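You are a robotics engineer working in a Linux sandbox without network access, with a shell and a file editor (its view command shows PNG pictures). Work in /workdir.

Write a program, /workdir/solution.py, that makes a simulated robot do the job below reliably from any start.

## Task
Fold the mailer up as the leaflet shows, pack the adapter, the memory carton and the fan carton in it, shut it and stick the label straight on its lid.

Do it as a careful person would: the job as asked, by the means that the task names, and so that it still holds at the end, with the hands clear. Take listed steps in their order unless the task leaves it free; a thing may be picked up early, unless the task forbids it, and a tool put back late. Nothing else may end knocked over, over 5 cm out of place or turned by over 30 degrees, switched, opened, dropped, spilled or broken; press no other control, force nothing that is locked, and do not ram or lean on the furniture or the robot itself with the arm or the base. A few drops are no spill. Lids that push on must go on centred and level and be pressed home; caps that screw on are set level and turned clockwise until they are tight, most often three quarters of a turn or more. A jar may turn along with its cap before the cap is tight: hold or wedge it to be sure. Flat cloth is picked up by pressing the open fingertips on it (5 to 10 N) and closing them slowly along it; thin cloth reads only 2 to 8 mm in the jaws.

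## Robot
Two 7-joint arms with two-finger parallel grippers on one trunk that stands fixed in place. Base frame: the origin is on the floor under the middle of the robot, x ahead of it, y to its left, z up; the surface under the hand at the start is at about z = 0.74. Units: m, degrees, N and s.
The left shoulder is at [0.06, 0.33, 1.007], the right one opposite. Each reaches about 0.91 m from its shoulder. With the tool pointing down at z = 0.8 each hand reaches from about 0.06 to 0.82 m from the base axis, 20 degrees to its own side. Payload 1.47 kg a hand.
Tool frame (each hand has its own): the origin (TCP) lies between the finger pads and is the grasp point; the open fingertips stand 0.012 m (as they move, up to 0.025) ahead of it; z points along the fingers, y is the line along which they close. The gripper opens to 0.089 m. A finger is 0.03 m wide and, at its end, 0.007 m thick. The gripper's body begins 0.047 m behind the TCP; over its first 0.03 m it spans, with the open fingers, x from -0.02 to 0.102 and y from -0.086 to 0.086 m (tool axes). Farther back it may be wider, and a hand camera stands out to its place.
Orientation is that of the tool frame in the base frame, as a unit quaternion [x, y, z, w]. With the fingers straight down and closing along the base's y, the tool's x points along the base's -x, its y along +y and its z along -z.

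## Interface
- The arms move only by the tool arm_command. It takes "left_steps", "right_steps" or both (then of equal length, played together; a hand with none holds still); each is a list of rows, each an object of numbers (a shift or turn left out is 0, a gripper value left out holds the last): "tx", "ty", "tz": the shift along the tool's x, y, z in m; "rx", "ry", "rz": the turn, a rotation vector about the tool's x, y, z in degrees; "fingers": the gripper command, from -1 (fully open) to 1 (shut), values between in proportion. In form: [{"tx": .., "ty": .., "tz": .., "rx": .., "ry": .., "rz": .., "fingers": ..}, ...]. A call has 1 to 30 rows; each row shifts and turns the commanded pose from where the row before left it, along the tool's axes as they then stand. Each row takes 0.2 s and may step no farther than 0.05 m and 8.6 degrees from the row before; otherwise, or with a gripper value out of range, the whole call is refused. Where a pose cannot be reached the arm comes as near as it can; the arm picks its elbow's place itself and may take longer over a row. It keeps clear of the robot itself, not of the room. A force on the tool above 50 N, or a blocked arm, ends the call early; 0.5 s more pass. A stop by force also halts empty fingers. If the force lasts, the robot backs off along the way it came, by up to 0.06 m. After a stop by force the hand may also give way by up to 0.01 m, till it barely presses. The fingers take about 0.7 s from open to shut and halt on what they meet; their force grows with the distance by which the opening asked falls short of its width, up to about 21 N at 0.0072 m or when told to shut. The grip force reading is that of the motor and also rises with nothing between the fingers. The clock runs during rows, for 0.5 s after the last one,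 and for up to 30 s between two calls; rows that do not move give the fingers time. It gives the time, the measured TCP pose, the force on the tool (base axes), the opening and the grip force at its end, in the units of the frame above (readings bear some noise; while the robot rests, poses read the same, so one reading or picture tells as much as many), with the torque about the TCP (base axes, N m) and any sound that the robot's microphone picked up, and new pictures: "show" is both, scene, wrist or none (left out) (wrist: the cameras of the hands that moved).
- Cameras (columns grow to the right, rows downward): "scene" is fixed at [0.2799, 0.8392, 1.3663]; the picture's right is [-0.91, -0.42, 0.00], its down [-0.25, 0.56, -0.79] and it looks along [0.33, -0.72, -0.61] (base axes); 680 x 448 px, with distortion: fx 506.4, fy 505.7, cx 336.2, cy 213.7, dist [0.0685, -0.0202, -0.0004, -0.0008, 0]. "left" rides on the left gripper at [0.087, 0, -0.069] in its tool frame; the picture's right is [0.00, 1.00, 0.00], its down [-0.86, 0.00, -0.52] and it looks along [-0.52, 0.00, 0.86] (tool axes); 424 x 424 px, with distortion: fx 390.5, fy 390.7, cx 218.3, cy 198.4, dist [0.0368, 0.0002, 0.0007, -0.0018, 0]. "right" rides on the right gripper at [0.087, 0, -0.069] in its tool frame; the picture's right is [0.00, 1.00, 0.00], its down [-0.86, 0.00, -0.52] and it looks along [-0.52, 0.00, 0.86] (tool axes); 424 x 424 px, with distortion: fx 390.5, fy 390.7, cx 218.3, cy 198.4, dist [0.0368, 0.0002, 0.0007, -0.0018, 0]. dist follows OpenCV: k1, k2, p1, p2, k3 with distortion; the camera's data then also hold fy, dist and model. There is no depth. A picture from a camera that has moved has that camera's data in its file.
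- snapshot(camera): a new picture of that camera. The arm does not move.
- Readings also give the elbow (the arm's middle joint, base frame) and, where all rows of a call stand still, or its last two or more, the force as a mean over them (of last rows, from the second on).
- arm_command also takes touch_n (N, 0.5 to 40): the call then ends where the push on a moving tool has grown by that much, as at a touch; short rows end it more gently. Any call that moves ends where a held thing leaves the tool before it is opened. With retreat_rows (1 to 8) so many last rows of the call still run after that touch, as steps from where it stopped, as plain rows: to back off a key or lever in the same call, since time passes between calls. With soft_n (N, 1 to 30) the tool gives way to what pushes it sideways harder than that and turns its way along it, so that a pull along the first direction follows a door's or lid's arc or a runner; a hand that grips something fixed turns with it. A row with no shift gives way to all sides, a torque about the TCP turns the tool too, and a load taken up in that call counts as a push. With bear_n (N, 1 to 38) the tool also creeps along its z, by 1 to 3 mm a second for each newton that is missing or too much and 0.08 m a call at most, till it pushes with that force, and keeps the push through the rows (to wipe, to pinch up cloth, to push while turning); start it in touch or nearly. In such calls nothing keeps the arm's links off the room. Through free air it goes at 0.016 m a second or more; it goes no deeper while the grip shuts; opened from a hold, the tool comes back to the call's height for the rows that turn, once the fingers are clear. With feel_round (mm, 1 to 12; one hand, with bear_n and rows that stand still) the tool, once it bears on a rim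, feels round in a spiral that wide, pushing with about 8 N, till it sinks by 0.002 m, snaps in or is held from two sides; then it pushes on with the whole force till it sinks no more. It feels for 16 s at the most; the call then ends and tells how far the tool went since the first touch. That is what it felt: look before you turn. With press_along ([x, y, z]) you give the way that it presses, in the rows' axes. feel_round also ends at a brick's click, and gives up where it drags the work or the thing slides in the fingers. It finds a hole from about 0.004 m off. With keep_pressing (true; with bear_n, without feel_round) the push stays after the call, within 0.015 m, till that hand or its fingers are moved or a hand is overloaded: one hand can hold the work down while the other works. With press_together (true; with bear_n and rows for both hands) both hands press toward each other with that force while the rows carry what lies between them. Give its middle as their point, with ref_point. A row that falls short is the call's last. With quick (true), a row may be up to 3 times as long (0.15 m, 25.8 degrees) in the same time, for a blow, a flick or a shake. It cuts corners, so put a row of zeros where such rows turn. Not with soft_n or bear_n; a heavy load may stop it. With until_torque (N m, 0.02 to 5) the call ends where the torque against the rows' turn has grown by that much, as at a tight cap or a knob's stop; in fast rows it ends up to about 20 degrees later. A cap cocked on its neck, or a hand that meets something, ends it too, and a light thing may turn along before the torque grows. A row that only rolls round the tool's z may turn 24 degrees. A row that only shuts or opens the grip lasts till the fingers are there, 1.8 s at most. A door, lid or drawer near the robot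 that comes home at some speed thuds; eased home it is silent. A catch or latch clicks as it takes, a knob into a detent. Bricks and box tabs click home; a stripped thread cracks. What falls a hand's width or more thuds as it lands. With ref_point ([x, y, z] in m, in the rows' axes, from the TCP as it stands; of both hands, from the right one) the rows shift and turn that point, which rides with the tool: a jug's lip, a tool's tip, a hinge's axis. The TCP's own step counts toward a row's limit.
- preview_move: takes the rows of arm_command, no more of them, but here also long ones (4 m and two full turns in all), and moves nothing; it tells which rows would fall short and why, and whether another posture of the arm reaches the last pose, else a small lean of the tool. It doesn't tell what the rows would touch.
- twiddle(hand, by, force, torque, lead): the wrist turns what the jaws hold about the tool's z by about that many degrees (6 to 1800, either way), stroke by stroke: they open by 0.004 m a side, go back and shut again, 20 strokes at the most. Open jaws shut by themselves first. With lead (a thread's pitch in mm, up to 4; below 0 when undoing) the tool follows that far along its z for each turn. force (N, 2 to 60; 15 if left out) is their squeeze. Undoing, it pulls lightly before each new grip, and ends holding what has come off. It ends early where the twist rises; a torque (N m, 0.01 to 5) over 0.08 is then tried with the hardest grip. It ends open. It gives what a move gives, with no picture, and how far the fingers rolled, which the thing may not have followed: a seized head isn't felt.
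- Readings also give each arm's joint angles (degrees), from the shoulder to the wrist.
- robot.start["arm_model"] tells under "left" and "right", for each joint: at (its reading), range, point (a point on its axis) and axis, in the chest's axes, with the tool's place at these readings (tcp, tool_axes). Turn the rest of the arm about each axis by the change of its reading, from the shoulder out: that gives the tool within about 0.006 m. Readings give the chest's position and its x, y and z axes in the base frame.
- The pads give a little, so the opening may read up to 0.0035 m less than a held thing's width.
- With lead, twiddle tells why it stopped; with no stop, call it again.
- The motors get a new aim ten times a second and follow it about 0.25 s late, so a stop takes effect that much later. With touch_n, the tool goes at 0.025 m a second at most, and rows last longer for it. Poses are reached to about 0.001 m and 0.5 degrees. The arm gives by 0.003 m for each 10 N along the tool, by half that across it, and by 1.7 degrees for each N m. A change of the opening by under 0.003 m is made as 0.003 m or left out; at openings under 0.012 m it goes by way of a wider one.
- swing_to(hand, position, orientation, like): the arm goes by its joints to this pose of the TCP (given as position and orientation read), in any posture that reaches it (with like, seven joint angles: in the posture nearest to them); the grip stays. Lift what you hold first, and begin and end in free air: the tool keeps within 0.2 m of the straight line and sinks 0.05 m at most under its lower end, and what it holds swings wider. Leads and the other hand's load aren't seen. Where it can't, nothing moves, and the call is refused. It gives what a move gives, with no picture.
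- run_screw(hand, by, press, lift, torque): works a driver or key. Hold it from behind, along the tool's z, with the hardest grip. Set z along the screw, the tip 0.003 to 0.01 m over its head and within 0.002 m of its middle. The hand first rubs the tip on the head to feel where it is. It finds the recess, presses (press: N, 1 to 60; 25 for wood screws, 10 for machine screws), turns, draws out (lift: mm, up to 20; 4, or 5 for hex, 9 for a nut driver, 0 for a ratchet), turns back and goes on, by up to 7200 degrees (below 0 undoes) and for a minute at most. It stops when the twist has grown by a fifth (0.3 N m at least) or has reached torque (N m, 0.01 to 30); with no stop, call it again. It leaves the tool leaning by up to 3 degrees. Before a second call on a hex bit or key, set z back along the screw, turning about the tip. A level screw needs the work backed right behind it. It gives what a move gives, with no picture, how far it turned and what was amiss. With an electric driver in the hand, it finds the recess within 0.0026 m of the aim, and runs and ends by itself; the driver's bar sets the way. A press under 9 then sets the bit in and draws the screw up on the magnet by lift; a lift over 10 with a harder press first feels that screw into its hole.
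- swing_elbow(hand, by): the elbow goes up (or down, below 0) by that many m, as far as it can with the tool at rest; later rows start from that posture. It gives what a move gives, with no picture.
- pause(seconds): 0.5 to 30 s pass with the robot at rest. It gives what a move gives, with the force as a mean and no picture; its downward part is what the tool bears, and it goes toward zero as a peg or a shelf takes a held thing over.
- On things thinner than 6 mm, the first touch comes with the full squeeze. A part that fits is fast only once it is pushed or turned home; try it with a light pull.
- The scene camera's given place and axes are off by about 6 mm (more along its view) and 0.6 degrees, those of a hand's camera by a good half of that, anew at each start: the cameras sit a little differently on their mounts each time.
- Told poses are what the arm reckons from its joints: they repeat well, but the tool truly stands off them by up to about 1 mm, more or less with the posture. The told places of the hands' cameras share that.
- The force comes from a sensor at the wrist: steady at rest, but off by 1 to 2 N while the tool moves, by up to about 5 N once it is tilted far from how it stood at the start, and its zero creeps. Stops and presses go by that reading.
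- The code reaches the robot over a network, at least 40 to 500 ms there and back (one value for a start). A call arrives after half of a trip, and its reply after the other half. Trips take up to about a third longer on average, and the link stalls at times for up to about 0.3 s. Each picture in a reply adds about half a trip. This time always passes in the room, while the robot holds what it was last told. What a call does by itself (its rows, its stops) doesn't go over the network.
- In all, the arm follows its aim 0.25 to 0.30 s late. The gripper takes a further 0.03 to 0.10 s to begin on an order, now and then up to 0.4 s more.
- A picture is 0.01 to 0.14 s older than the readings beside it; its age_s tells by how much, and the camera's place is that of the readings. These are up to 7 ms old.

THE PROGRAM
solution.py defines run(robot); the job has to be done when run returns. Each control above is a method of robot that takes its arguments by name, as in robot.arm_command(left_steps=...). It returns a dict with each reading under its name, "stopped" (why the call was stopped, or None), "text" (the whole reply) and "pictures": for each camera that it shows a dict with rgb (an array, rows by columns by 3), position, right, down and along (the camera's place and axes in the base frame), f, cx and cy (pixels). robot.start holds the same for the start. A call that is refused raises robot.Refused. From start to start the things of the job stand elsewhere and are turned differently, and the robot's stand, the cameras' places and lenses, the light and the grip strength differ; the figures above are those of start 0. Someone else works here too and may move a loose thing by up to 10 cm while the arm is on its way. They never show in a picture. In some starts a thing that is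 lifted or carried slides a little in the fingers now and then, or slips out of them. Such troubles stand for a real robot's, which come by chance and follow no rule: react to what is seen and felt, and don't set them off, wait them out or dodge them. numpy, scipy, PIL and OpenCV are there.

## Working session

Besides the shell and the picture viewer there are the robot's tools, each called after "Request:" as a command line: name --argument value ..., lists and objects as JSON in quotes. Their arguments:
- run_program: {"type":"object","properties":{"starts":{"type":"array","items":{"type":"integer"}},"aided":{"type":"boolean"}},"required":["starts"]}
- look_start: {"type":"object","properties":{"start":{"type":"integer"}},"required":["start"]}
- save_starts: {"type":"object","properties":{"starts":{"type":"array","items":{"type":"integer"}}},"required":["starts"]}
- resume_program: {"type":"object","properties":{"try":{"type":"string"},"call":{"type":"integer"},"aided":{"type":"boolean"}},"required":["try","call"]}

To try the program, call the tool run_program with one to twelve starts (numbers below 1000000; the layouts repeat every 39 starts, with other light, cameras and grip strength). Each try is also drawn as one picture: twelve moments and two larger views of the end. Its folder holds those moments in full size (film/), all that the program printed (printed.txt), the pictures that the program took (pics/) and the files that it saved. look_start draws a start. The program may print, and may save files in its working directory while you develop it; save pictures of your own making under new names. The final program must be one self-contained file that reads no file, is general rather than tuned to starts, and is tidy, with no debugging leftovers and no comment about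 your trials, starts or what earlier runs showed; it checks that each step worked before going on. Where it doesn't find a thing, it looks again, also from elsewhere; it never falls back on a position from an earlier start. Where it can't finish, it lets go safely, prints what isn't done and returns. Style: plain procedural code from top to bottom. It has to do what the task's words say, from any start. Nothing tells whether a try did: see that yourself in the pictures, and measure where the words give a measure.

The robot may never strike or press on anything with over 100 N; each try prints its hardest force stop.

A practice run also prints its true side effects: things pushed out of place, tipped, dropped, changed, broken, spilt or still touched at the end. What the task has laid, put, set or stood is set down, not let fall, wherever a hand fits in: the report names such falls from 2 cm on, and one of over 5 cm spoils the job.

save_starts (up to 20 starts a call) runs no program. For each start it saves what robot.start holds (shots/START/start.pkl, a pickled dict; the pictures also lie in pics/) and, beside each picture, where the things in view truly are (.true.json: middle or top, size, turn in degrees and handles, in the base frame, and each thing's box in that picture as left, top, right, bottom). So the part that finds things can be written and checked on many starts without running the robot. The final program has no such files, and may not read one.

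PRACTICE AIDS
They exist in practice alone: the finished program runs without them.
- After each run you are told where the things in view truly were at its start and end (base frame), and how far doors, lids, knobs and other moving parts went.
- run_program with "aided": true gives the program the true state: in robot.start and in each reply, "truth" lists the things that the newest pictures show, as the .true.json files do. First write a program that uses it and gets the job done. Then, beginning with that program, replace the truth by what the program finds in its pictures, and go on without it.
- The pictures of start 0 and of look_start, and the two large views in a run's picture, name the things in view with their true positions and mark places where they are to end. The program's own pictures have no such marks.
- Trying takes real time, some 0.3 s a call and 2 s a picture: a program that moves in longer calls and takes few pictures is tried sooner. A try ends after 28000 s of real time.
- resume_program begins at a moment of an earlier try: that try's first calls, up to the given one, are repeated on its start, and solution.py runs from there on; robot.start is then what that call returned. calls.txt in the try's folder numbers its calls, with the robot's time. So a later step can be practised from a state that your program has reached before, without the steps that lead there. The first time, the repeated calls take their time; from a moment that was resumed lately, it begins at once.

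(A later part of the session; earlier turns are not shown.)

View /workdir/v/m0.png

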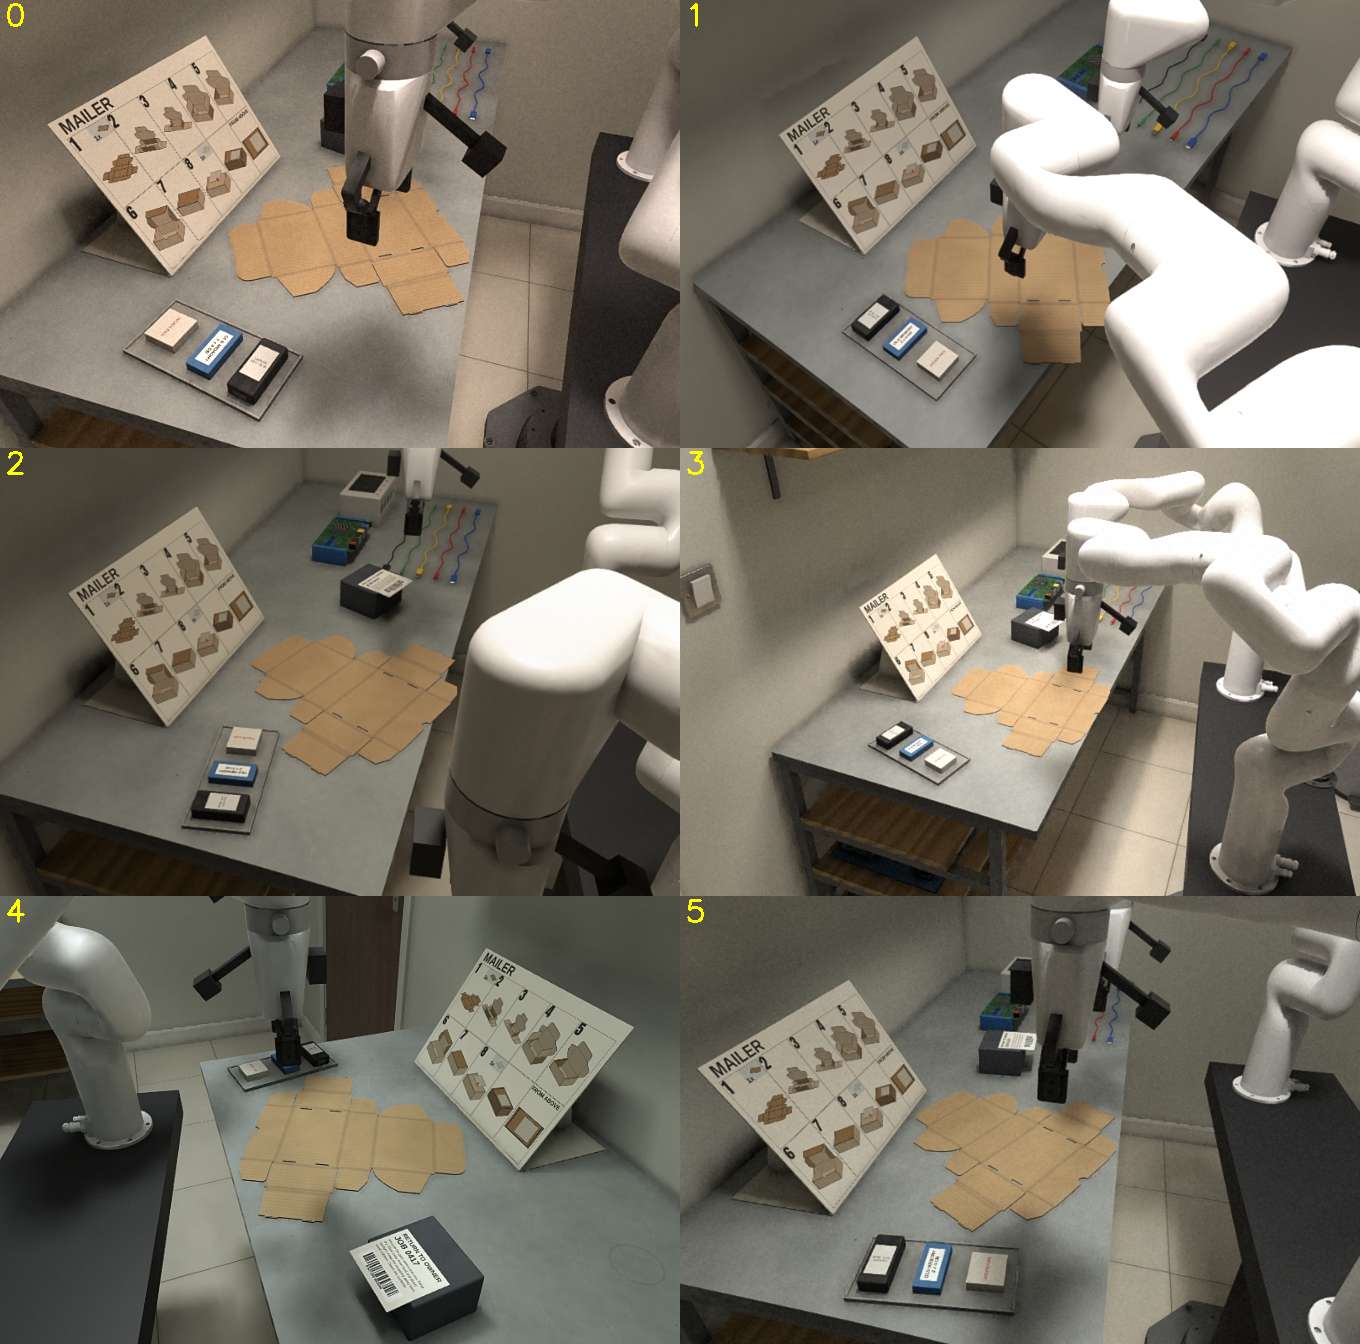

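View /workdir/v/m6.png

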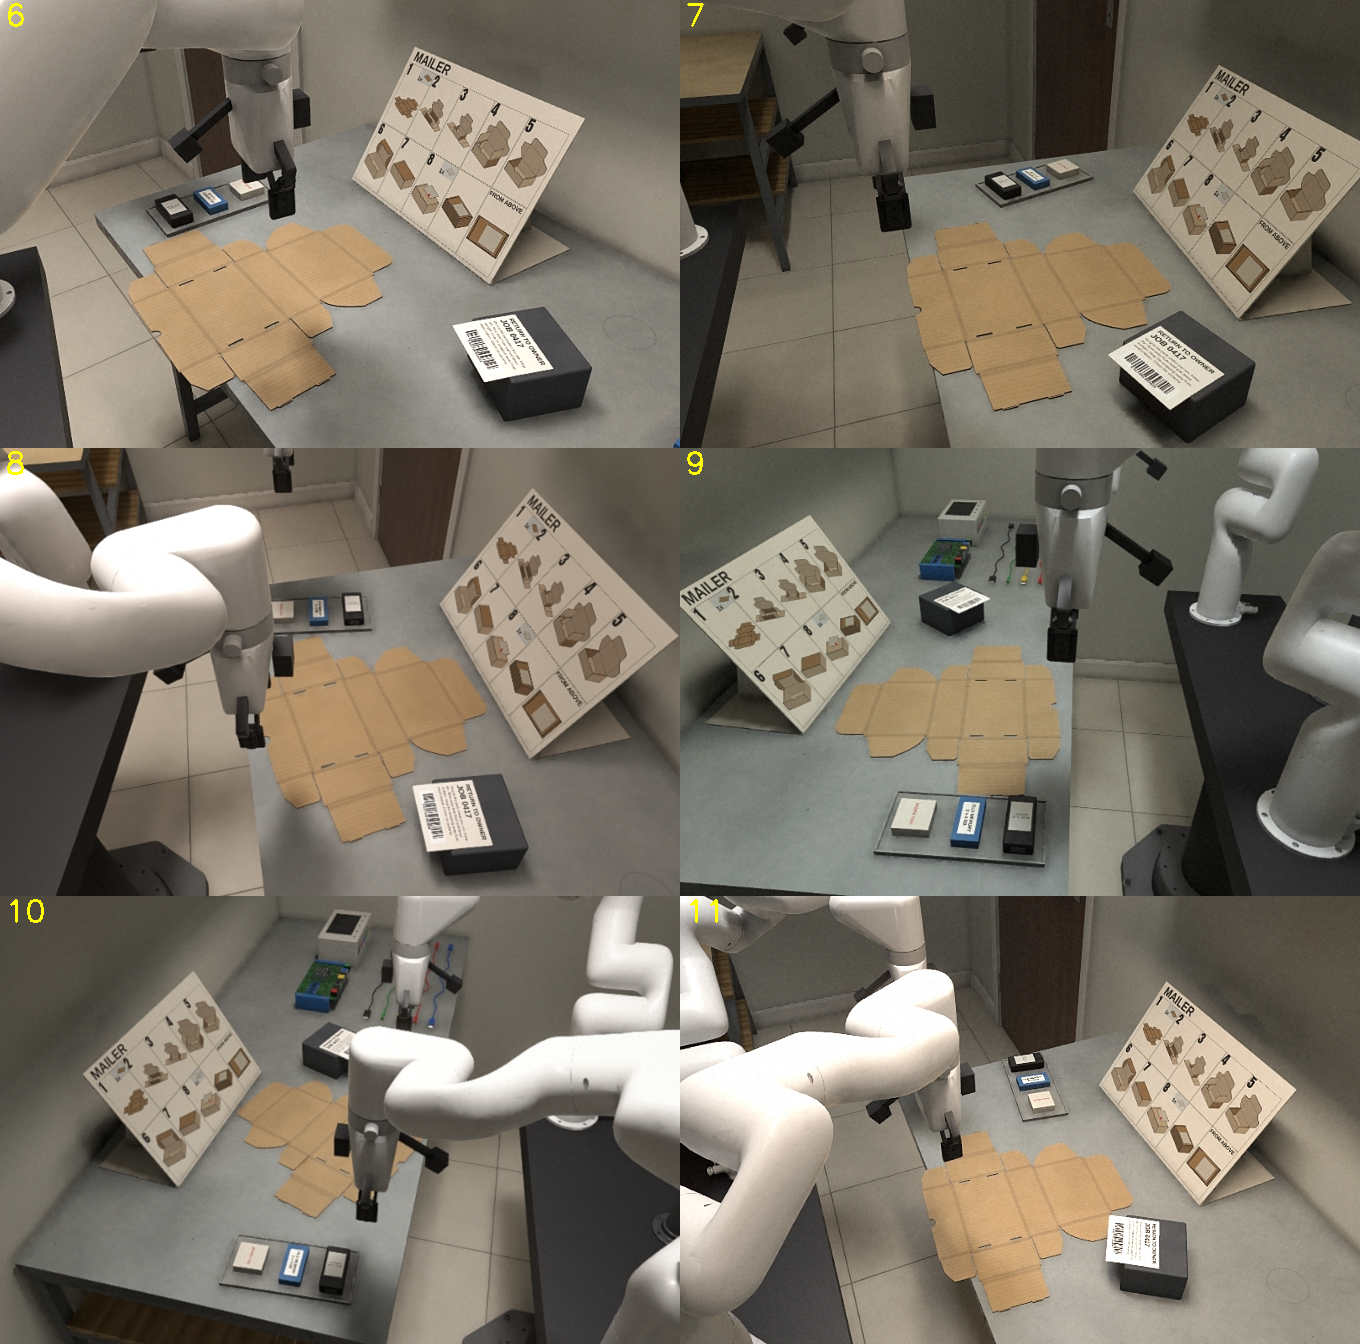

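```bash
cd /workdir; cat > tools/s2.py <<'E'
import json,pickle,numpy as np
names=set()
for s in range(39):
    st=pickle.load(open(f'shots/{s}/start.pkl','rb'))
    p=st['pictures']['scene']
    print(s,st['left_position'],st['right_position'],st['left_orientation'],st['right_orientation'],p['position'],p['f'],st['left_joint angles'],st['right_joint angles'])
    for c in ('scene','left','right'):
        for t in json.load(open(f'shots/{s}/pics/000_{c}.true.json'))['things']: names.add(t['name'])
print(sorted(names))
E
python3 tools/s2.py
```

```text
0 [0.4146, 0.4302, 1.0503] [0.5278, -0.0103, 0.9942] [0.001, 1.0, 0.0, 0.0] [0.001, 1.0, 0.0, 0.0] [0.2799 0.8392 1.3663] 506.4 [-72.3, -32.6, 43.7, 123.5, 22.1, 81.9, 143.2] [14.5, 19.4, 24.0, 89.2, -8.1, 73.0, -140.3]
1 [0.4296, 0.1723, 1.0633] [0.4268, -0.1786, 1.0098] [0.0, 1.0, -0.001, 0.0] [0.0, 1.0, 0.0, 0.0] [0.1763 0.7153 1.7653] 618.2 [73.5, -21.4, -42.0, 116.3, -14.3, 80.2, -144.0] [66.3, -20.2, -38.5, 125.5, -13.1, 71.1, -146.1]
2 [0.3786, 0.5723, 1.086] [0.4569, -0.247, 1.0821] [0.001, 1.0, -0.001, 0.0] [0.0, 1.0, 0.001, 0.001] [0.4479 0.8594 1.5477] 618.2 [-40.9, -15.1, 3.1, 113.0, 0.9, 82.1, 141.8] [88.9, -34.6, -57.0, 111.3, -28.4, 89.2, -142.6]
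3 [0.432, 0.1685, 1.07] [0.5282, -0.2832, 0.9898] [0.0, 1.0, 0.001, 0.001] [0.0, 1.0, -0.001, 0.0] [0.232  1.2733 1.7225] 618.2 [52.2, -16.0, -24.7, 114.9, -6.8, 79.7, -150.4] [108.5, -51.0, -76.4, 110.0, -49.2, 87.5, -137.6]
4 [0.3855, 0.5119, 1.0597] [0.3855, 0.07, 1.0522] [-0.001, 1.0, 0.0, 0.0] [0.0, 1.0, 0.0, -0.001] [ 0.3535 -0.5706  1.3838] 523.7 [-59.7, -23.1, 25.0, 122.1, 9.7, 79.3, 141.7] [47.1, 7.2, 4.0, 94.3, -0.4, 78.6, -128.8]
5 [0.4782, 0.3012, 1.074] [0.4586, -0.0619, 1.0422] [-0.001, 1.0, 0.0, 0.001] [0.001, 1.0, 0.0, 0.0] [0.4154 0.7867 1.3349] 466.4 [95.2, -45.5, -62.0, 108.9, -39.4, 95.1, -141.8] [29.9, 0.2, 4.0, 104.3, 0.0, 75.5, -146.0]
6 [0.4104, 0.4811, 1.0863] [0.4616, 0.0307, 1.0087] [0.0, 1.0, 0.0, 0.0] [0.0, 1.0, 0.0, 0.0] [ 0.2446 -0.6151  1.4009] 618.2 [-30.9, -18.8, 6.2, 116.2, 2.0, 82.5, 154.7] [33.5, 12.4, 9.4, 94.8, -2.1, 73.0, -136.7]
7 [0.4406, 0.287, 1.0322] [0.4435, -0.1326, 1.0263] [0.0, 1.0, 0.0, -0.001] [0.001, 1.0, 0.0, 0.0] [ 0.4253 -0.7018  1.3343] 573.6 [71.8, -33.9, -51.6, 123.5, -26.2, 80.4, -149.7] [56.0, -10.2, -26.6, 117.0, -4.8, 72.3, -148.7]
8 [0.4786, 0.4644, 1.0603] [0.4622, -0.0256, 0.9889] [0.0, 1.0, -0.001, 0.0] [0.0, 1.0, 0.0, 0.0] [ 0.5651 -0.461   1.5376] 532.4 [-47.7, -8.8, 27.6, 110.0, 4.2, 77.9, 158.7] [22.2, 6.0, 15.6, 106.4, -1.8, 67.8, -141.6]
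9 [0.4272, 0.3684, 1.0678] [0.3889, -0.0452, 1.0748] [0.0, 1.0, 0.0, 0.0] [0.0, 1.0, 0.0, 0.0] [0.4144 0.8843 1.3632] 498.5 [-48.9, -26.8, 33.9, 121.0, 14.7, 82.0, 159.9] [33.6, -8.6, 6.7, 108.5, 1.0, 80.0, -140.0]
10 [0.4723, 0.2247, 1.0006] [0.4617, -0.2748, 1.0051] [0.0, 1.0, 0.0, 0.0] [-0.001, 1.0, 0.0, 0.001] [0.4152 0.8559 1.7134] 618.2 [45.9, -11.0, -29.3, 121.6, -5.8, 68.2, -160.8] [88.3, -40.7, -63.1, 122.5, -36.2, 80.8, -141.4]
11 [0.4404, 0.3024, 1.0279] [0.3891, -0.0473, 1.0479] [0.0, 1.0, 0.0, 0.001] [0.002, 1.0, 0.0, 0.0] [ 0.2293 -0.754   1.7402] 618.2 [89.3, -53.7, -58.0, 122.3, -43.2, 92.6, -136.5] [35.6, -8.9, 4.6, 113.2, 0.7, 75.6, -139.8]
12 [0.3745, 0.5198, 1.0663] [0.4625, 0.0111, 1.0028] [0.0, 1.0, 0.0, 0.0] [-0.001, 1.0, -0.001, 0.0] [-0.2004  1.0241  2.1106] 618.2 [-57.6, -23.6, 21.4, 121.9, 8.5, 80.3, 140.8] [31.8, 10.2, 9.3, 98.7, -1.8, 71.4, -138.5]
13 [0.375, 0.2714, 1.087] [0.4622, -0.0039, 1.0509] [0.0, 1.0, 0.0, 0.001] [-0.001, 1.0, 0.0, -0.001] [ 0.3124 -0.6814  1.3836] 618.2 [64.9, -41.6, -36.0, 124.2, -23.1, 91.2, -144.2] [25.7, 7.8, 14.5, 94.0, -1.9, 78.5, -139.6]
14 [0.4609, 0.2695, 1.0319] [0.4565, -0.0746, 1.0397] [0.0, 1.0, 0.0, 0.0] [0.0, 1.0, 0.0, 0.0] [ 0.3644 -0.6377  1.3835] 532.9 [72.0, -26.1, -52.8, 120.2, -21.1, 77.2, -153.0] [26.9, -1.5, 5.8, 106.7, 0.2, 74.9, -147.4]
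15 [0.413, 0.4901, 1.0369] [0.4596, 0.054, 1.0225] [0.0, 1.0, -0.001, 0.001] [0.0, 1.0, 0.0, 0.0] [-0.1184  0.7051  1.3716] 562.9 [-61.7, -21.3, 31.6, 123.2, 11.4, 75.4, 145.3] [38.8, 15.2, 6.0, 88.8, -1.6, 76.1, -135.1]
16 [0.4034, 0.536, 1.0843] [0.4485, -0.2899, 0.984] [-0.001, 1.0, -0.001, 0.0] [0.001, 1.0, 0.0, 0.0] [0.3818 0.7941 2.0625] 618.2 [-64.7, -17.5, 28.2, 113.2, 8.4, 82.5, 141.4] [79.3, -37.8, -60.3, 128.4, -33.4, 75.3, -145.4]
17 [0.395, 0.5293, 1.086] [0.4597, 0.0525, 1.0179] [0.0, 1.0, 0.0, -0.001] [-0.001, 1.0, 0.0, 0.0] [ 0.7677 -0.4651  1.4051] 521.8 [-69.8, -20.8, 31.9, 114.6, 10.8, 83.4, 139.1] [38.7, 15.0, 5.8, 89.7, -1.6, 75.4, -135.3]
18 [0.2929, 0.6558, 0.9997] [0.3764, -0.1073, 1.0669] [-0.001, 1.0, 0.0, 0.0] [-0.001, 1.0, 0.001, 0.001] [-0.2027  0.9916  2.2675] 618.2 [-20.6, -16.9, -30.4, 126.3, -9.0, 68.6, 133.4] [53.8, -18.8, -15.7, 118.8, -5.1, 79.3, -140.2]
19 [0.4081, 0.461, 1.0774] [0.4633, -0.0089, 1.0504] [-0.001, 1.0, 0.0, -0.001] [0.001, 1.0, 0.0, 0.001] [ 0.4923 -0.5151  1.3173] 561.6 [-50.0, -22.9, 23.6, 119.2, 9.0, 82.1, 150.8] [25.8, 7.2, 13.8, 94.9, -1.8, 78.1, -140.1]
20 [0.394, 0.4948, 1.086] [0.4629, -0.0098, 0.9875] [0.001, 1.0, 0.001, -0.001] [0.001, 1.0, 0.0, 0.0] [ 0.4295 -0.8498  1.6985] 618.2 [-55.1, -22.7, 23.0, 117.7, 8.6, 83.4, 145.2] [25.1, 8.1, 14.3, 104.1, -2.1, 68.1, -139.9]
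21 [0.429, 0.3445, 1.0326] [0.5, -0.0319, 1.037] [0.0, 1.0, 0.0, 0.001] [0.0, 1.0, 0.0, 0.001] [0.3786 0.8438 1.3924] 468.8 [57.8, -34.6, -47.0, 126.0, -24.9, 80.1, -159.0] [10.9, 11.4, 26.1, 92.7, -5.2, 77.1, -142.3]
22 [0.4552, 0.4242, 0.9865] [0.3894, -0.0402, 1.0657] [0.0, 1.0, 0.0, 0.0] [0.0, 1.0, 0.0, 0.0] [ 0.4051 -0.6011  1.3702] 536.5 [-46.4, -15.0, 30.3, 127.1, 8.2, 66.1, 159.7] [36.8, -7.9, 4.2, 109.3, 0.6, 78.6, -139.1]
23 [0.3587, 0.2926, 1.0871] [0.3823, -0.0862, 1.0821] [-0.002, 1.0, -0.001, 0.002] [0.0, 1.0, 0.0, 0.0] [ 0.4248 -0.8632  1.7155] 618.2 [92.6, -66.0, -42.0, 123.7, -40.6, 109.7, -123.5] [42.2, -14.5, -4.4, 113.1, -1.1, 81.3, -141.8]
24 [0.3803, 0.095, 1.0833] [0.446, -0.2635, 1.024] [-0.002, 1.0, -0.001, 0.002] [-0.001, 1.0, 0.0, 0.0] [0.5006 0.4116 1.616 ] 444.6 [49.9, -16.2, -11.5, 114.2, -3.3, 81.6, -140.5] [86.8, -41.3, -58.4, 122.4, -34.5, 83.6, -139.6]
25 [0.4152, 0.4881, 1.0386] [0.4622, 0.0261, 1.0762] [-0.001, 1.0, -0.001, 0.0] [0.0, 1.0, 0.0, 0.0] [ 0.2617 -0.554   1.4443] 618.2 [-61.4, -21.0, 31.7, 122.7, 11.3, 75.7, 145.9] [33.9, 12.1, 8.8, 84.1, -1.9, 83.9, -137.3]
26 [0.4315, 0.1675, 1.0203] [0.4429, -0.1345, 1.0061] [0.0, 1.0, 0.0, 0.0] [0.0, 1.0, 0.0, 0.0] [0.2329 0.6181 1.4172] 545.1 [51.3, -15.5, -24.8, 122.7, -6.8, 71.6, -150.5] [55.8, -10.0, -26.8, 120.0, -4.8, 69.0, -148.9]
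27 [0.391, 0.3466, 1.087] [0.4624, -0.0078, 1.0293] [0.0, 1.0, 0.001, 0.001] [0.0, 1.0, 0.0, 0.0] [ 0.4326 -0.4593  1.5073] 503.8 [61.2, -44.4, -41.5, 122.2, -27.8, 93.4, -153.0] [28.6, 7.3, 10.8, 98.0, -1.4, 74.8, -140.3]
28 [0.4455, 0.1248, 1.0587] [0.4369, -0.2596, 1.0609] [0.0, 1.0, 0.0, 0.0] [0.0, 1.0, 0.0, 0.0] [0.4706 0.7689 1.7752] 618.2 [45.4, -8.6, -16.0, 110.9, -2.4, 77.5, -149.9] [85.7, -40.6, -54.0, 118.3, -31.8, 88.7, -139.7]
29 [0.4545, 0.1862, 1.0339] [0.4429, -0.1342, 1.0534] [0.0, 1.0, 0.0, 0.0] [0.0, 1.0, 0.0, 0.0] [ 0.4848 -0.7822  1.3611] 559.7 [75.4, -18.3, -48.5, 117.7, -14.0, 75.1, -147.9] [57.7, -10.9, -27.8, 113.0, -5.2, 76.7, -148.4]
30 [0.4471, 0.4524, 1.0097] [0.4628, -0.0064, 1.0498] [0.0, 1.0, 0.0, 0.0] [-0.001, 1.0, 0.0, 0.0] [ 0.5412 -0.5097  1.3758] 578.7 [-51.3, -16.0, 30.3, 124.0, 8.5, 70.1, 155.2] [30.3, 7.4, 9.2, 94.6, -1.2, 78.1, -140.4]
31 [0.4289, 0.1729, 1.0398] [0.4018, -0.2299, 1.0364] [0.0, 1.0, -0.001, 0.0] [0.0, 1.0, 0.0, 0.0] [ 0.234  -0.7924  1.4484] 593.3 [73.3, -21.7, -42.7, 120.2, -14.8, 76.5, -143.7] [64.2, -32.0, -37.8, 128.0, -19.3, 78.9, -145.3]
32 [0.4565, 0.3929, 0.9831] [0.4627, -0.0078, 1.0661] [0.001, 1.0, 0.0, 0.001] [-0.001, 1.0, 0.0, 0.0] [ 0.5121 -0.4343  1.6213] 485.3 [-26.2, -14.1, 15.9, 128.5, 4.2, 65.1, 167.4] [26.2, 7.4, 13.5, 91.9, -1.8, 80.8, -140.1]
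33 [0.332, 0.6243, 1.0449] [0.4243, -0.1851, 1.0803] [0.0, 1.0, 0.0, 0.0] [0.0, 1.0, -0.001, 0.0] [0.35   0.8383 1.6023] 605.5 [-40.9, -15.3, -5.6, 120.0, -1.5, 75.2, 134.1] [94.1, -34.9, -53.2, 114.0, -27.3, 88.8, -132.9]
34 [0.4319, 0.4208, 1.0032] [0.4625, 0.0061, 1.0411] [0.0, 1.0, 0.0, 0.0] [-0.001, 1.0, 0.0, 0.0] [ 0.3787 -0.574   1.4708] 467.9 [-39.8, -19.7, 23.0, 129.1, 8.1, 69.3, 159.1] [28.8, 9.1, 12.2, 93.9, -1.9, 77.3, -138.8]
35 [0.4228, 0.2491, 1.0668] [0.4445, -0.1288, 1.007] [-0.003, 1.0, -0.004, -0.001] [0.0, 1.0, 0.0, 0.0] [ 0.4901 -0.6914  1.433 ] 536.0 [70.1, -32.1, -44.0, 120.4, -21.4, 84.2, -146.6] [46.6, -8.6, -17.9, 119.2, -2.8, 69.0, -150.1]
36 [0.3849, 0.2573, 1.0623] [0.3756, -0.1104, 1.0791] [0.0, 1.0, 0.0, 0.0] [0.0, 1.0, 0.0, 0.0] [ 0.208  -0.721   1.3524] 618.2 [61.7, -37.5, -35.5, 127.1, -20.8, 85.2, -146.0] [53.6, -19.1, -15.5, 117.0, -5.1, 81.4, -140.4]
37 [0.4364, 0.2485, 1.0394] [0.4604, -0.2003, 1.0537] [-0.001, 1.0, 0.0, 0.0] [0.002, 1.0, 0.001, 0.0] [ 0.3798 -0.7547  1.4361] 618.2 [71.8, -29.9, -47.8, 122.5, -22.1, 79.4, -147.6] [94.7, -30.2, -61.1, 113.5, -26.3, 83.0, -139.1]
38 [0.5082, 0.3357, 1.0748] [0.46, -0.0482, 1.0324] [-0.001, 1.0, 0.0, 0.0] [-0.001, 1.0, 0.0, 0.0] [ 0.069  -0.6011  1.3692] 618.2 [96.5, -42.5, -68.5, 103.1, -39.1, 94.3, -148.8] [28.2, 2.0, 7.1, 103.9, -0.3, 74.1, -144.8]
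['adapter', 'fan carton', 'grey work tray', 'label', 'label feeder', 'mailer', 'mailer back wall', 'mailer front wall', 'mailer inside', 'mailer left back ear', 'mailer left front ear', 'mailer left inner wall', 'mailer left lid wing', 'mailer left outer wall', 'mailer left wall top', 'mailer lid', 'mailer right back ear', 'mailer right front ear', 'mailer right inner wall', 'mailer right lid wing', 'mailer right outer wall', 'mailer right wall top', 'memory carton']
```

```bash
cd /workdir; cat > lib0.py <<'E'
import numpy as np, cv2, json, pickle
from scipy.spatial.transform import Rotation as Rot
np.set_printoptions(precision=4, suppress=True, linewidth=200)
S={}
def pose(h):
    r=S['r']; return np.array(r[h+'_position']), Rot.from_quat(r[h+'_orientation']).as_matrix()
def down(yaw):
    return Rot.from_euler('z',yaw,degrees=True).as_matrix()@np.diag([-1.,1,-1])
def rows_to(p,R,p1,R1,n=None,f=None,step=0.04):
    rv=Rot.from_matrix(R.T@R1).as_rotvec()
    if n is None: n=max(1,int(np.ceil(max(np.linalg.norm(p1-p)/step,np.degrees(np.linalg.norm(rv))/8))))
    rows=[];Rc=R.copy()
    for i in range(n):
        t=Rc.T@(p1-p)/n; r=np.degrees(rv/n)
        row=dict(tx=t[0],ty=t[1],tz=t[2],rx=r[0],ry=r[1],rz=r[2])
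        if f is not None: row['fingers']=f
        rows.append({k:float(v) for k,v in row.items()}); Rc=Rc@Rot.from_rotvec(rv/n).as_matrix()
    return rows
def go(h,p1,R1=None,f=None,n=None,**kw):
    p,R=pose(h)
    if R1 is None: R1=R
    rows=rows_to(p,R,np.array(p1,float),R1,n,f)
    for i in range(0,len(rows),30):
        S['r']=S['robot'].arm_command(**{h+'_steps':rows[i:i+30]},**kw)
    p,R=pose(h)
    print(h,'err',p-p1,np.degrees(Rot.from_matrix(R1.T@R).magnitude()).round(1),S['r']['stopped'],S['r'][h+'_contact_force'],S['r'][h+'_joint angles'])
    return S['r']
def look(h,target,dist,yaw,pitch,name):
    # camera looks at target, pitch = degrees below horizontal
    al=np.array([np.cos(np.radians(pitch))*np.cos(np.radians(yaw)),np.cos(np.radians(pitch))*np.sin(np.radians(yaw)),-np.sin(np.radians(pitch))])
    R=down(yaw)@Rot.from_euler('y',pitch-58.9,degrees=True).as_matrix()
    c=np.array(target)-al*dist
    go(h,c-R@np.array([.087,0,-.069]),R)
    r=S['robot'].snapshot(camera=h)
    pic=r['pictures'][h]
    pickle.dump(pic,open(name+'.pkl','wb'))
    cv2.imwrite(name+'.png',pic['rgb'][...,::-1])
    return r
E
cat lib0.py > solution.py; cat >> solution.py <<'E'
def run(robot):
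    S['robot']=robot; S['r']=robot.start
    for t in robot.start['truth'] if isinstance(robot.start['truth'],list) else [robot.start['truth']]: print(t)
    go('left',[0.35,0.6,1.05],down(0))
    for i,(x,y) in enumerate([(0.95,0.2),(0.95,0.1),(0.95,0.0)]):
        r=look('right',[x,y,0.88],0.4,0,40,f'leaf{i}')
    for i,(x,y) in enumerate([(0.55,0.12),(0.72,0.14),(0.55,-0.03),(0.48,0.12)]):
        r=look('right',[x,y,0.74],0.33,0,88,f'top{i}')
        print(r['text'])
    r=robot.snapshot(camera='scene')
    for t in r['truth']: print(t)
E
```

```text
(no output)
```

Request:
run_program --starts '[9]' --aided true

```text
start 9: the program ran to its end; ended at 11 s after 16 calls; force stops 0; side effects: none; picture: runs/003_start9/film.png
truly, at the start (base frame, m): mailer middle [0.559, 0.122, 0.741], turned -82.0 degrees; adapter middle [0.472, 0.404, 0.758], turned 93.0 degrees; mailer inside top [0.563, 0.123, 0.743], turned -82.0 degrees; memory carton middle [0.548, 0.408, 0.754], turned 93.0 degrees; fan carton middle [0.629, 0.411, 0.755], turned 93.0 degrees; label middle [0.691, -0.186, 0.815], turned -126.0 degrees; mailer left inner wall middle [0.532, 0.314, 0.741], turned to 0.0 degrees (shut 90.0, open 0.0); mailer right front ear middle [0.488, -0.006, 0.741], turned to -0.0 degrees (shut 90.0, open 0.0); grey work tray middle [0.554, 0.408, 0.744], turned 93.0 degrees; mailer left wall top middle [0.537, 0.28, 0.741], turned to 0.0 degrees (shut 90.0, open 0.0); mailer left front ear middle [0.455, 0.224, 0.741], turned to -0.0 degrees (shut 90.0, open 0.0); mailer left outer wall middle [0.542, 0.246, 0.741], turned to -0.0 degrees (shut 90.0, open 0.0); mailer front wall middle [0.47, 0.109, 0.741], turned to 0.0 degrees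 (shut 90.0, open 0.0); mailer right outer wall middle [0.577, -0.002, 0.741], turned to -0.0 degrees (shut 90.0, open 0.0); mailer right wall top middle [0.582, -0.036, 0.741], turned to 0.0 degrees (shut 90.0, open 0.0); mailer right inner wall middle [0.587, -0.07, 0.741], turned to 0.0 degrees (shut 90.0, open 0.0)
truly, at the end (base frame, m): mailer middle [0.559, 0.122, 0.741], turned -82.0 degrees; adapter middle [0.472, 0.404, 0.758], turned 93.0 degrees; mailer inside top [0.563, 0.123, 0.743], turned -82.0 degrees; memory carton middle [0.548, 0.408, 0.754], turned 93.0 degrees; fan carton middle [0.629, 0.411, 0.755], turned 93.0 degrees; label middle [0.691, -0.186, 0.815], turned -126.0 degrees; mailer right outer wall middle [0.577, -0.002, 0.741], turned to -0.0 degrees (shut 90.0, open 0.0); mailer right back ear middle [0.664, 0.02, 0.741], turned to 0.0 degrees (shut 90.0, open 0.0); mailer back wall middle [0.649, 0.135, 0.741], turned to -0.0 degrees (shut 90.0, open 0.0); mailer right wall top middle [0.582, -0.036, 0.741], turned to 0.0 degrees (shut 90.0, open 0.0); mailer right front ear middle [0.488, -0.006, 0.741], turned to -0.0 degrees (shut 90.0, open 0.0); mailer front wall middle [0.47, 0.109, 0.741], turned to 0.0 degrees (shut 90.0, open 0.0); mailer right inner wall middle [0.587, -0.07, 0.741], turned to 0.0 degrees (shut 90.0, open 0.0); mailer right lid wing middle [0.753, 0.043, 0.741], turned to 0.0 degrees (shut 90.0, open 0.0); mailer lid middle [0.737, 0.148, 0.741], turned to -0.0 degrees (shut 90.0, open 0.0); mailer left outer wall middle [0.542, 0.246, 0.741], turned to -0.0 degrees (shut 90.0, open 0.0)
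truly, parts that move: mailer left inner wall turns from 90 (shut) to 0 (open) degrees: 0 at the start, 0 to 0 on the way, 0 at the end; mailer right front ear turns from 90 (shut) to 0 (open) degrees: -0 at the start, -0 to -0 on the way, -0 at the end; mailer left wall top turns from 90 (shut) to 0 (open) degrees: 0 at the start, 0 to 0 on the way, 0 at the end; mailer left front ear turns from 90 (shut) to 0 (open) degrees: -0 at the start, -0 to -0 on the way, -0 at the end; mailer left outer wall turns from 90 (shut) to 0 (open) degrees: -0 at the start, -0 to -0 on the way, -0 at the end; mailer front wall turns from 90 (shut) to 0 (open) degrees: 0 at the start, 0 to 0 on the way, 0 at the end; mailer right outer wall turns from 90 (shut) to 0 (open) degrees: -0 at the start, -0 to -0 on the way, -0 at the end; mailer right wall top turns from 90 (shut) to 0 (open) degrees: 0 at the start, 0 to 0 on the way, 0 at the end
0.746, 0.77]}
{'name': 'mailer inside', 'top': [0.563, 0.123, 0.743], 'size': [0.142, 0.091], 'yaw': -82.0}
{'name': 'memory carton', 'centre': [0.548, 0.408, 0.754], 'size': [0.078, 0.04, 0.017], 'yaw': 93.0, 'tilt': 0, 'foot_top_z': [0.746, 0.763]}
{'name': 'fan carton', 'centre': [0.629, 0.411, 0.755], 'size': [0.054, 0.054, 0.018], 'yaw': 93.0, 'tilt': 0, 'foot_top_z': [0.746, 0.764]}
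{'name': 'label', 'centre': [0.691, -0.186, 0.815], 'size': [0.102, 0.092, 0.0], 'yaw': -126.0, 'tilt': 0, 'foot_top_z': [0.814, 0.816]}
{'name': 'mailer right outer wall', 'centre': [0.577, -0.002, 0.741], 'moves': 'turns', 'axis': [-0.99, -0.14, 0.0], 'pivot': [0.573, 0.03, 0.741], 'now': -0.0, 'shut_open': [90.0, 0.0]}
{'name': 'mailer right back ear', 'centre': [0.664, 0.02, 0.741], 'handles': [[0.663, -0.001, 0.741]], 'moves': 'turns', 'axis': [-0.99, -0.14, 0.0], 'pivot': [0.662, 0.046, 0.741], 'now': 0.0, 'shut_open': [90.0, 0.0]}
{'name': 'mailer back wall', 'centre': [0.649, 0.135, 0.741], 'moves': 'turns', 'axis': [0.14, -0.99, 0.0], 'pivot': [0.618, 0.13, 0.741], 'now': -0.0, 'shut_open': [90.0, 0.0]}
{'name': 'mailer right wall top', 'centre': [0.582, -0.036, 0.741], 'moves': 'turns', 'axis': [-0.99, -0.14, 0.0], 'pivot': [0.581, -0.033, 0.741], 'now': 0.0, 'shut_open': [90.0, 0.0]}
{'name': 'mailer right front ear', 'centre': [0.488, -0.006, 0.741], 'handles': [[0.494, -0.026, 0.741]], 'moves': 'turns', 'axis': [-0.99, -0.14, 0.0], 'pivot': [0.482, 0.02, 0.741], 'now': -0.0, 'shut_open': [90.0, 0.0]}
{'name': 'mailer front wall', 'centre': [0.47, 0.109, 0.741], 'moves': 'turns', 'axis': [-0.14, 0.99, 0.0], 'pivot': [0.501, 0.114, 0.741], 'now': 0.0, 'shut_open': [90.0, 0.0]}
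{'name': 'mailer right inner wall', 'centre': [0.587, -0.07, 0.741], 'handles': [[0.59, -0.093, 0.741]], 'moves': 'turns', 'axis': [-0.99, -0.14, 0.0], 'pivot': [0.582, -0.039, 0.741], 'now': 0.0, 'shut_open': [90.0, 0.0]}
{'name': 'mailer right lid wing', 'centre': [0.753, 0.043, 0.741], 'handles': [[0.768, 0.023, 0.741]], 'moves': 'turns', 'axis': [-0.99, -0.14, 0.0], 'pivot': [0.747, 0.066, 0.741], 'now': 0.0, 'shut_open': [90.0, 0.0]}
{'name': 'mailer lid', 'centre': [0.737, 0.148, 0.741], 'moves': 'turns', 'axis': [0.14, -0.99, 0.0], 'pivot': [0.68, 0.139, 0.741], 'now': -0.0, 'shut_open': [90.0, 0.0]}
{'name': 'mailer left outer wall', 'centre': [0.542, 0.246, 0.741], 'moves': 'turns', 'axis': [0.99, 0.14, 0.0], 'pivot': [0.546, 0.214, 0.741], 'now': -0.0, 'shut_open': [90.0, 0.0]}
```

```bash
cd /workdir; ls -R runs/003_start9 | head -70; cat runs/003_start9/printed.txt | cut -c1-260| grep -v "^{'name"; cd runs/003_start9; python3 -c "
import cv2,numpy as np
a=[cv2.imread(f'{n}.png') for n in ['leaf0','leaf1','leaf2']]
cv2.imwrite('/workdir/v/a.png',cv2.resize(np.hstack(a),None,fx=1.5,fy=1.5,interpolation=cv2.INTER_CUBIC))
a=[cv2.imread(f'top{n}.png') for n in range(4)]
cv2.imwrite('/workdir/v/b.png',cv2.resize(np.vstack([np.hstack(a[:2]),np.hstack(a[2:])]),None,fx=1.5,fy=1.5,interpolation=cv2.INTER_CUBIC))
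"
```

```text
runs/003_start9:
calls.txt
film
film.png
leaf0.pkl
leaf0.png
leaf1.pkl
leaf1.png
leaf2.pkl
leaf2.png
pics
printed.txt
solution.py
top0.pkl
top0.png
top1.pkl
top1.png
top2.pkl
top2.png
top3.pkl
top3.png

runs/003_start9/film:
00_0s.png
01_0s.png
02_5s.png
03_5s.png
04_5s.png
05_11s.png
06_11s.png
07_11s.png
08_11s.png
09_11s.png
10_11s.png
11_11s.png

runs/003_start9/pics:
000_left.json
000_left.png
000_right.json
000_right.png
000_scene.json
000_scene.png
003_right.json
003_right.png
006_right.json
006_right.png
008_right.json
008_right.png
010_right.json
010_right.png
012_right.json
012_right.png
014_right.json
014_right.png
017_right.json
017_right.png
018_scene.json
018_scene.png
left err [-0.0004  0.     -0.0002] 0.2 None [-0.2, -0.2, 0.1] [-58.6, -16.6, 13.5, 119.8, 4.0, 76.5, 133.5]
right err [-0.1565 -0.1079 -0.0115] 8.3 None [-0.2, 0.1, 0.2] [39.5, 49.4, 5.7, 25.8, -11.5, 96.7, -139.2]
right err [-0.1542 -0.0089 -0.0117] 8.0 None [-0.1, -0.4, 0.1] [39.4, 49.1, 5.5, 26.6, -11.6, 96.1, -139.3]
right err [-0.1452  0.0848 -0.0125] 7.4 None [-0.1, -0.3, 0.1] [39.2, 50.6, 3.8, 24.1, -10.4, 96.4, -140.6]
right err [ 0.0213 -0.0352  0.1192] 40.2 None [0.1, -0.1, -0.2] [39.1, 50.9, 3.8, 23.7, -10.2, 96.8, -140.6]
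taken
right err [-0.1488 -0.0554  0.1178] 40.1 None [0.0, -0.3, -0.2] [39.1, 51.0, 3.8, 23.8, -10.2, 96.9, -140.6]
taken
right err [0.0167 0.0945 0.0965] 33.1 None [-0.2, 0.0, -0.2] [36.0, 53.6, 5.7, 20.8, -7.0, 102.2, -142.3]
taken
right err [ 0.0826 -0.0546  0.0932] 32.2 None [0.0, -0.2, -0.5] [36.0, 54.1, 6.0, 20.2, -6.8, 103.1, -142.1]
taken
```

View /workdir/v/a.png

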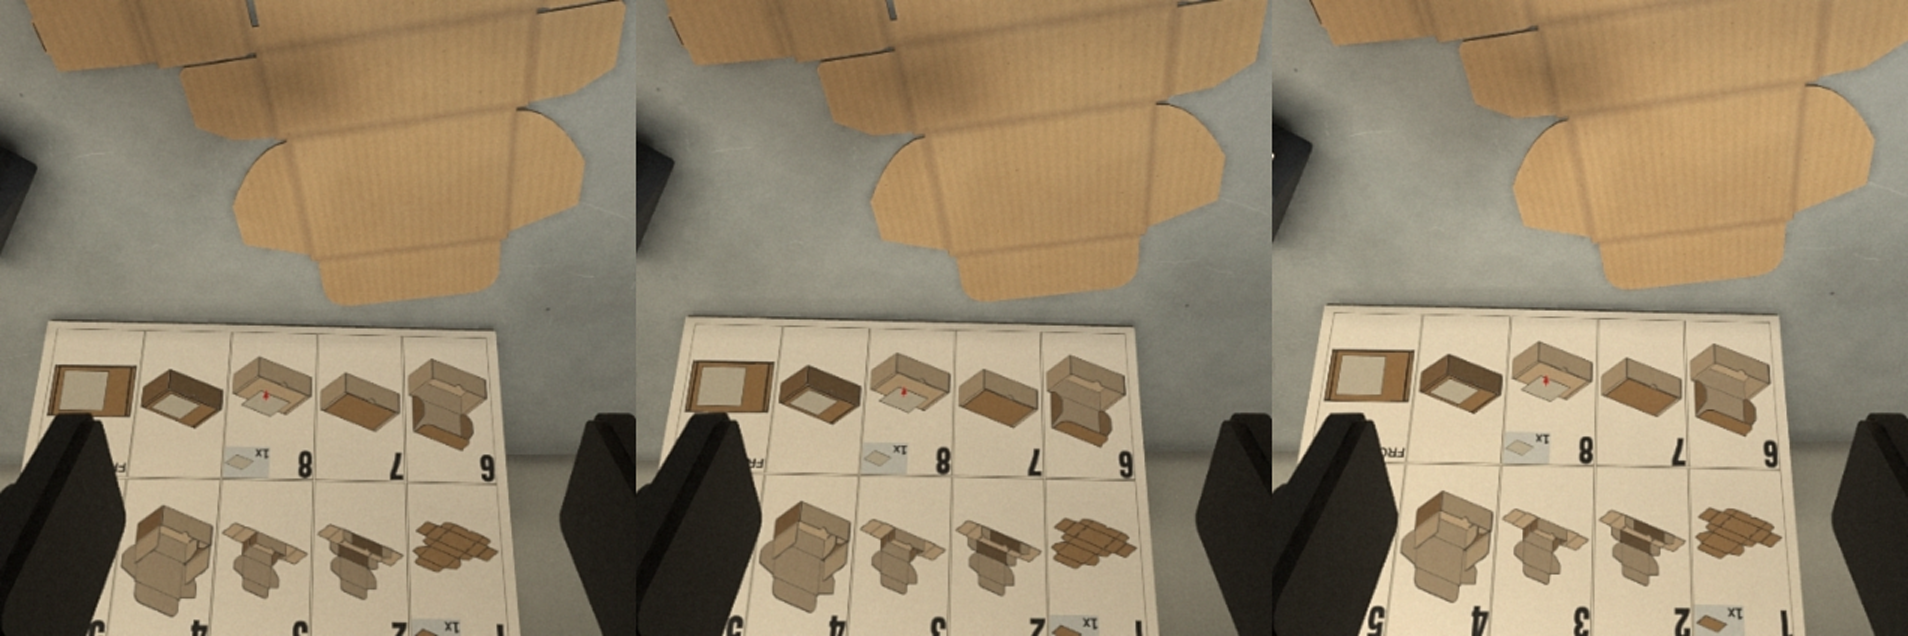

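View /workdir/v/b.png

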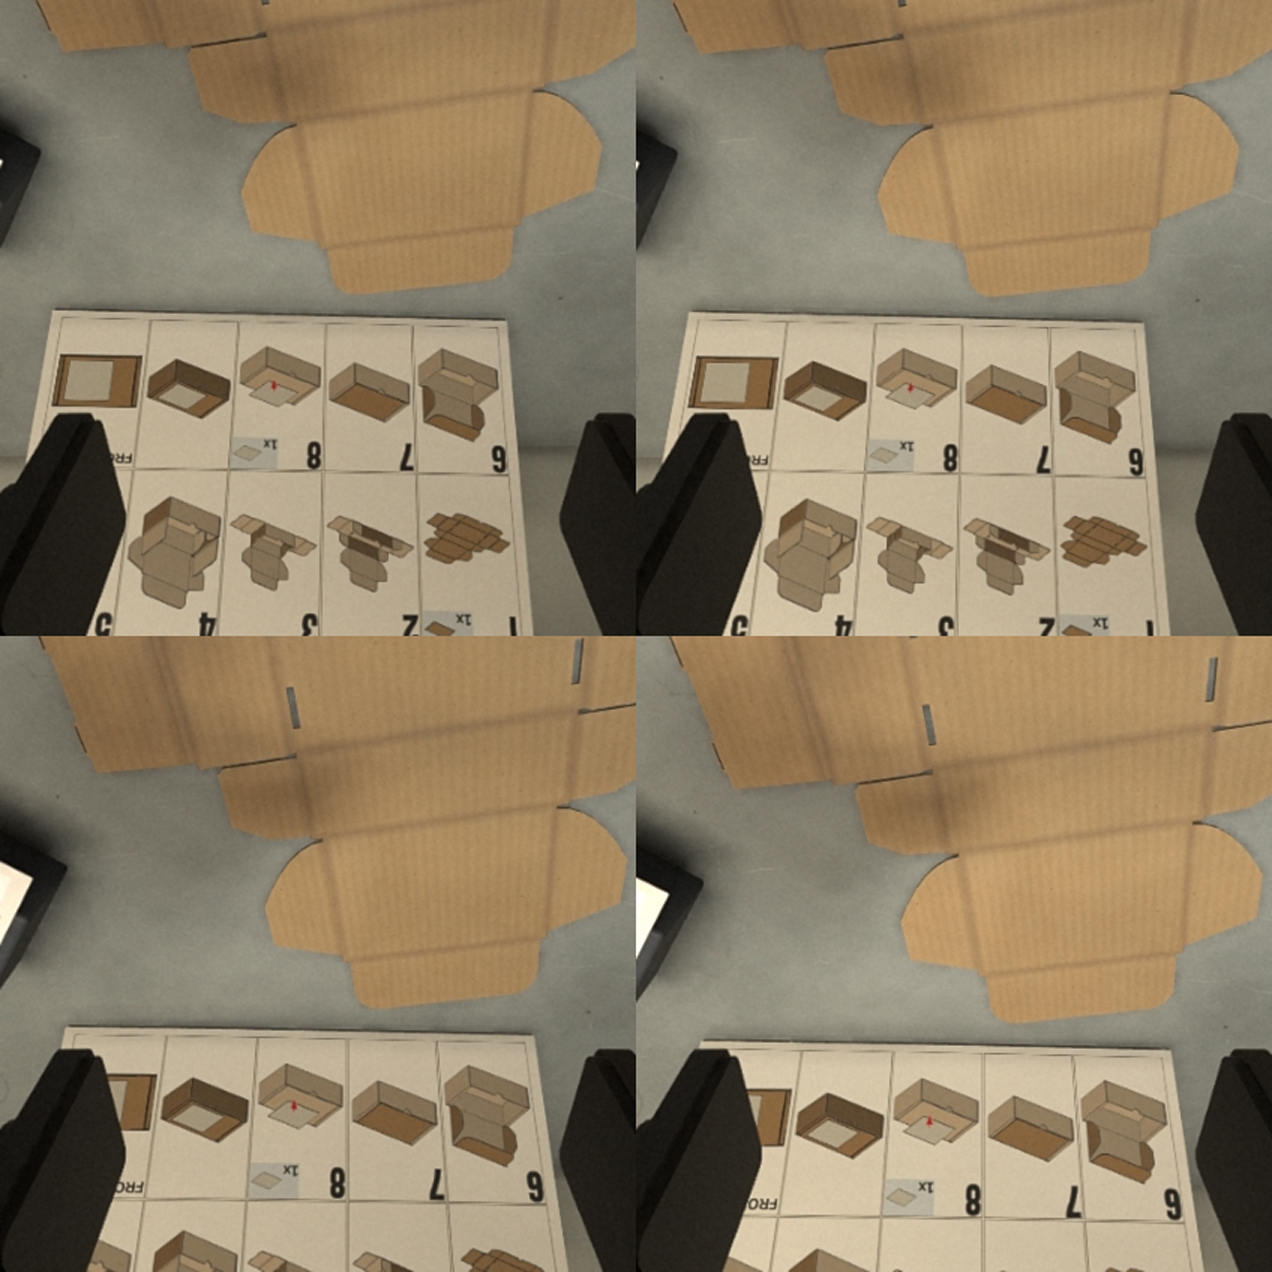

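```bash
cd /workdir; cat runs/003_start9/calls.txt; cat lib0.py > solution.py; cat >> solution.py <<'E'
def run(robot):
    S['robot']=robot; S['r']=robot.start
    go('right',[0.35,-0.4,1.05],down(0))
    for i,(x,y) in enumerate([(0.40,0.17),(0.45,0.25),(0.45,0.05),(0.60,0.19),(0.40,0.45)]):
        r=look('left',[x,y,0.74],0.33,0,80,f'top{i}')
    for i,(x,y,z) in enumerate([(0.83,0.34,0.82),(0.83,0.2,0.82),(0.9,0.2,0.93),(0.9,0.34,0.93)]):
        r=look('left',[x,y,z],0.22,0,45,f'leaf{i}')
    r=robot.snapshot(camera='scene')
    for t in r['truth']: print(t)
E
```

```text
1 2.1 s arm_command
2 4.3 s arm_command
3 4.5 s snapshot
4 5.3 s arm_command
5 5.5 s snapshot
6 6.4 s arm_command
7 6.5 s snapshot
8 7.4 s arm_command
9 7.5 s snapshot
10 8.4 s arm_command
11 8.5 s snapshot
12 9.7 s arm_command
13 9.8 s snapshot
14 10.7 s arm_command
15 10.8 s snapshot
16 11.0 s snapshot
```

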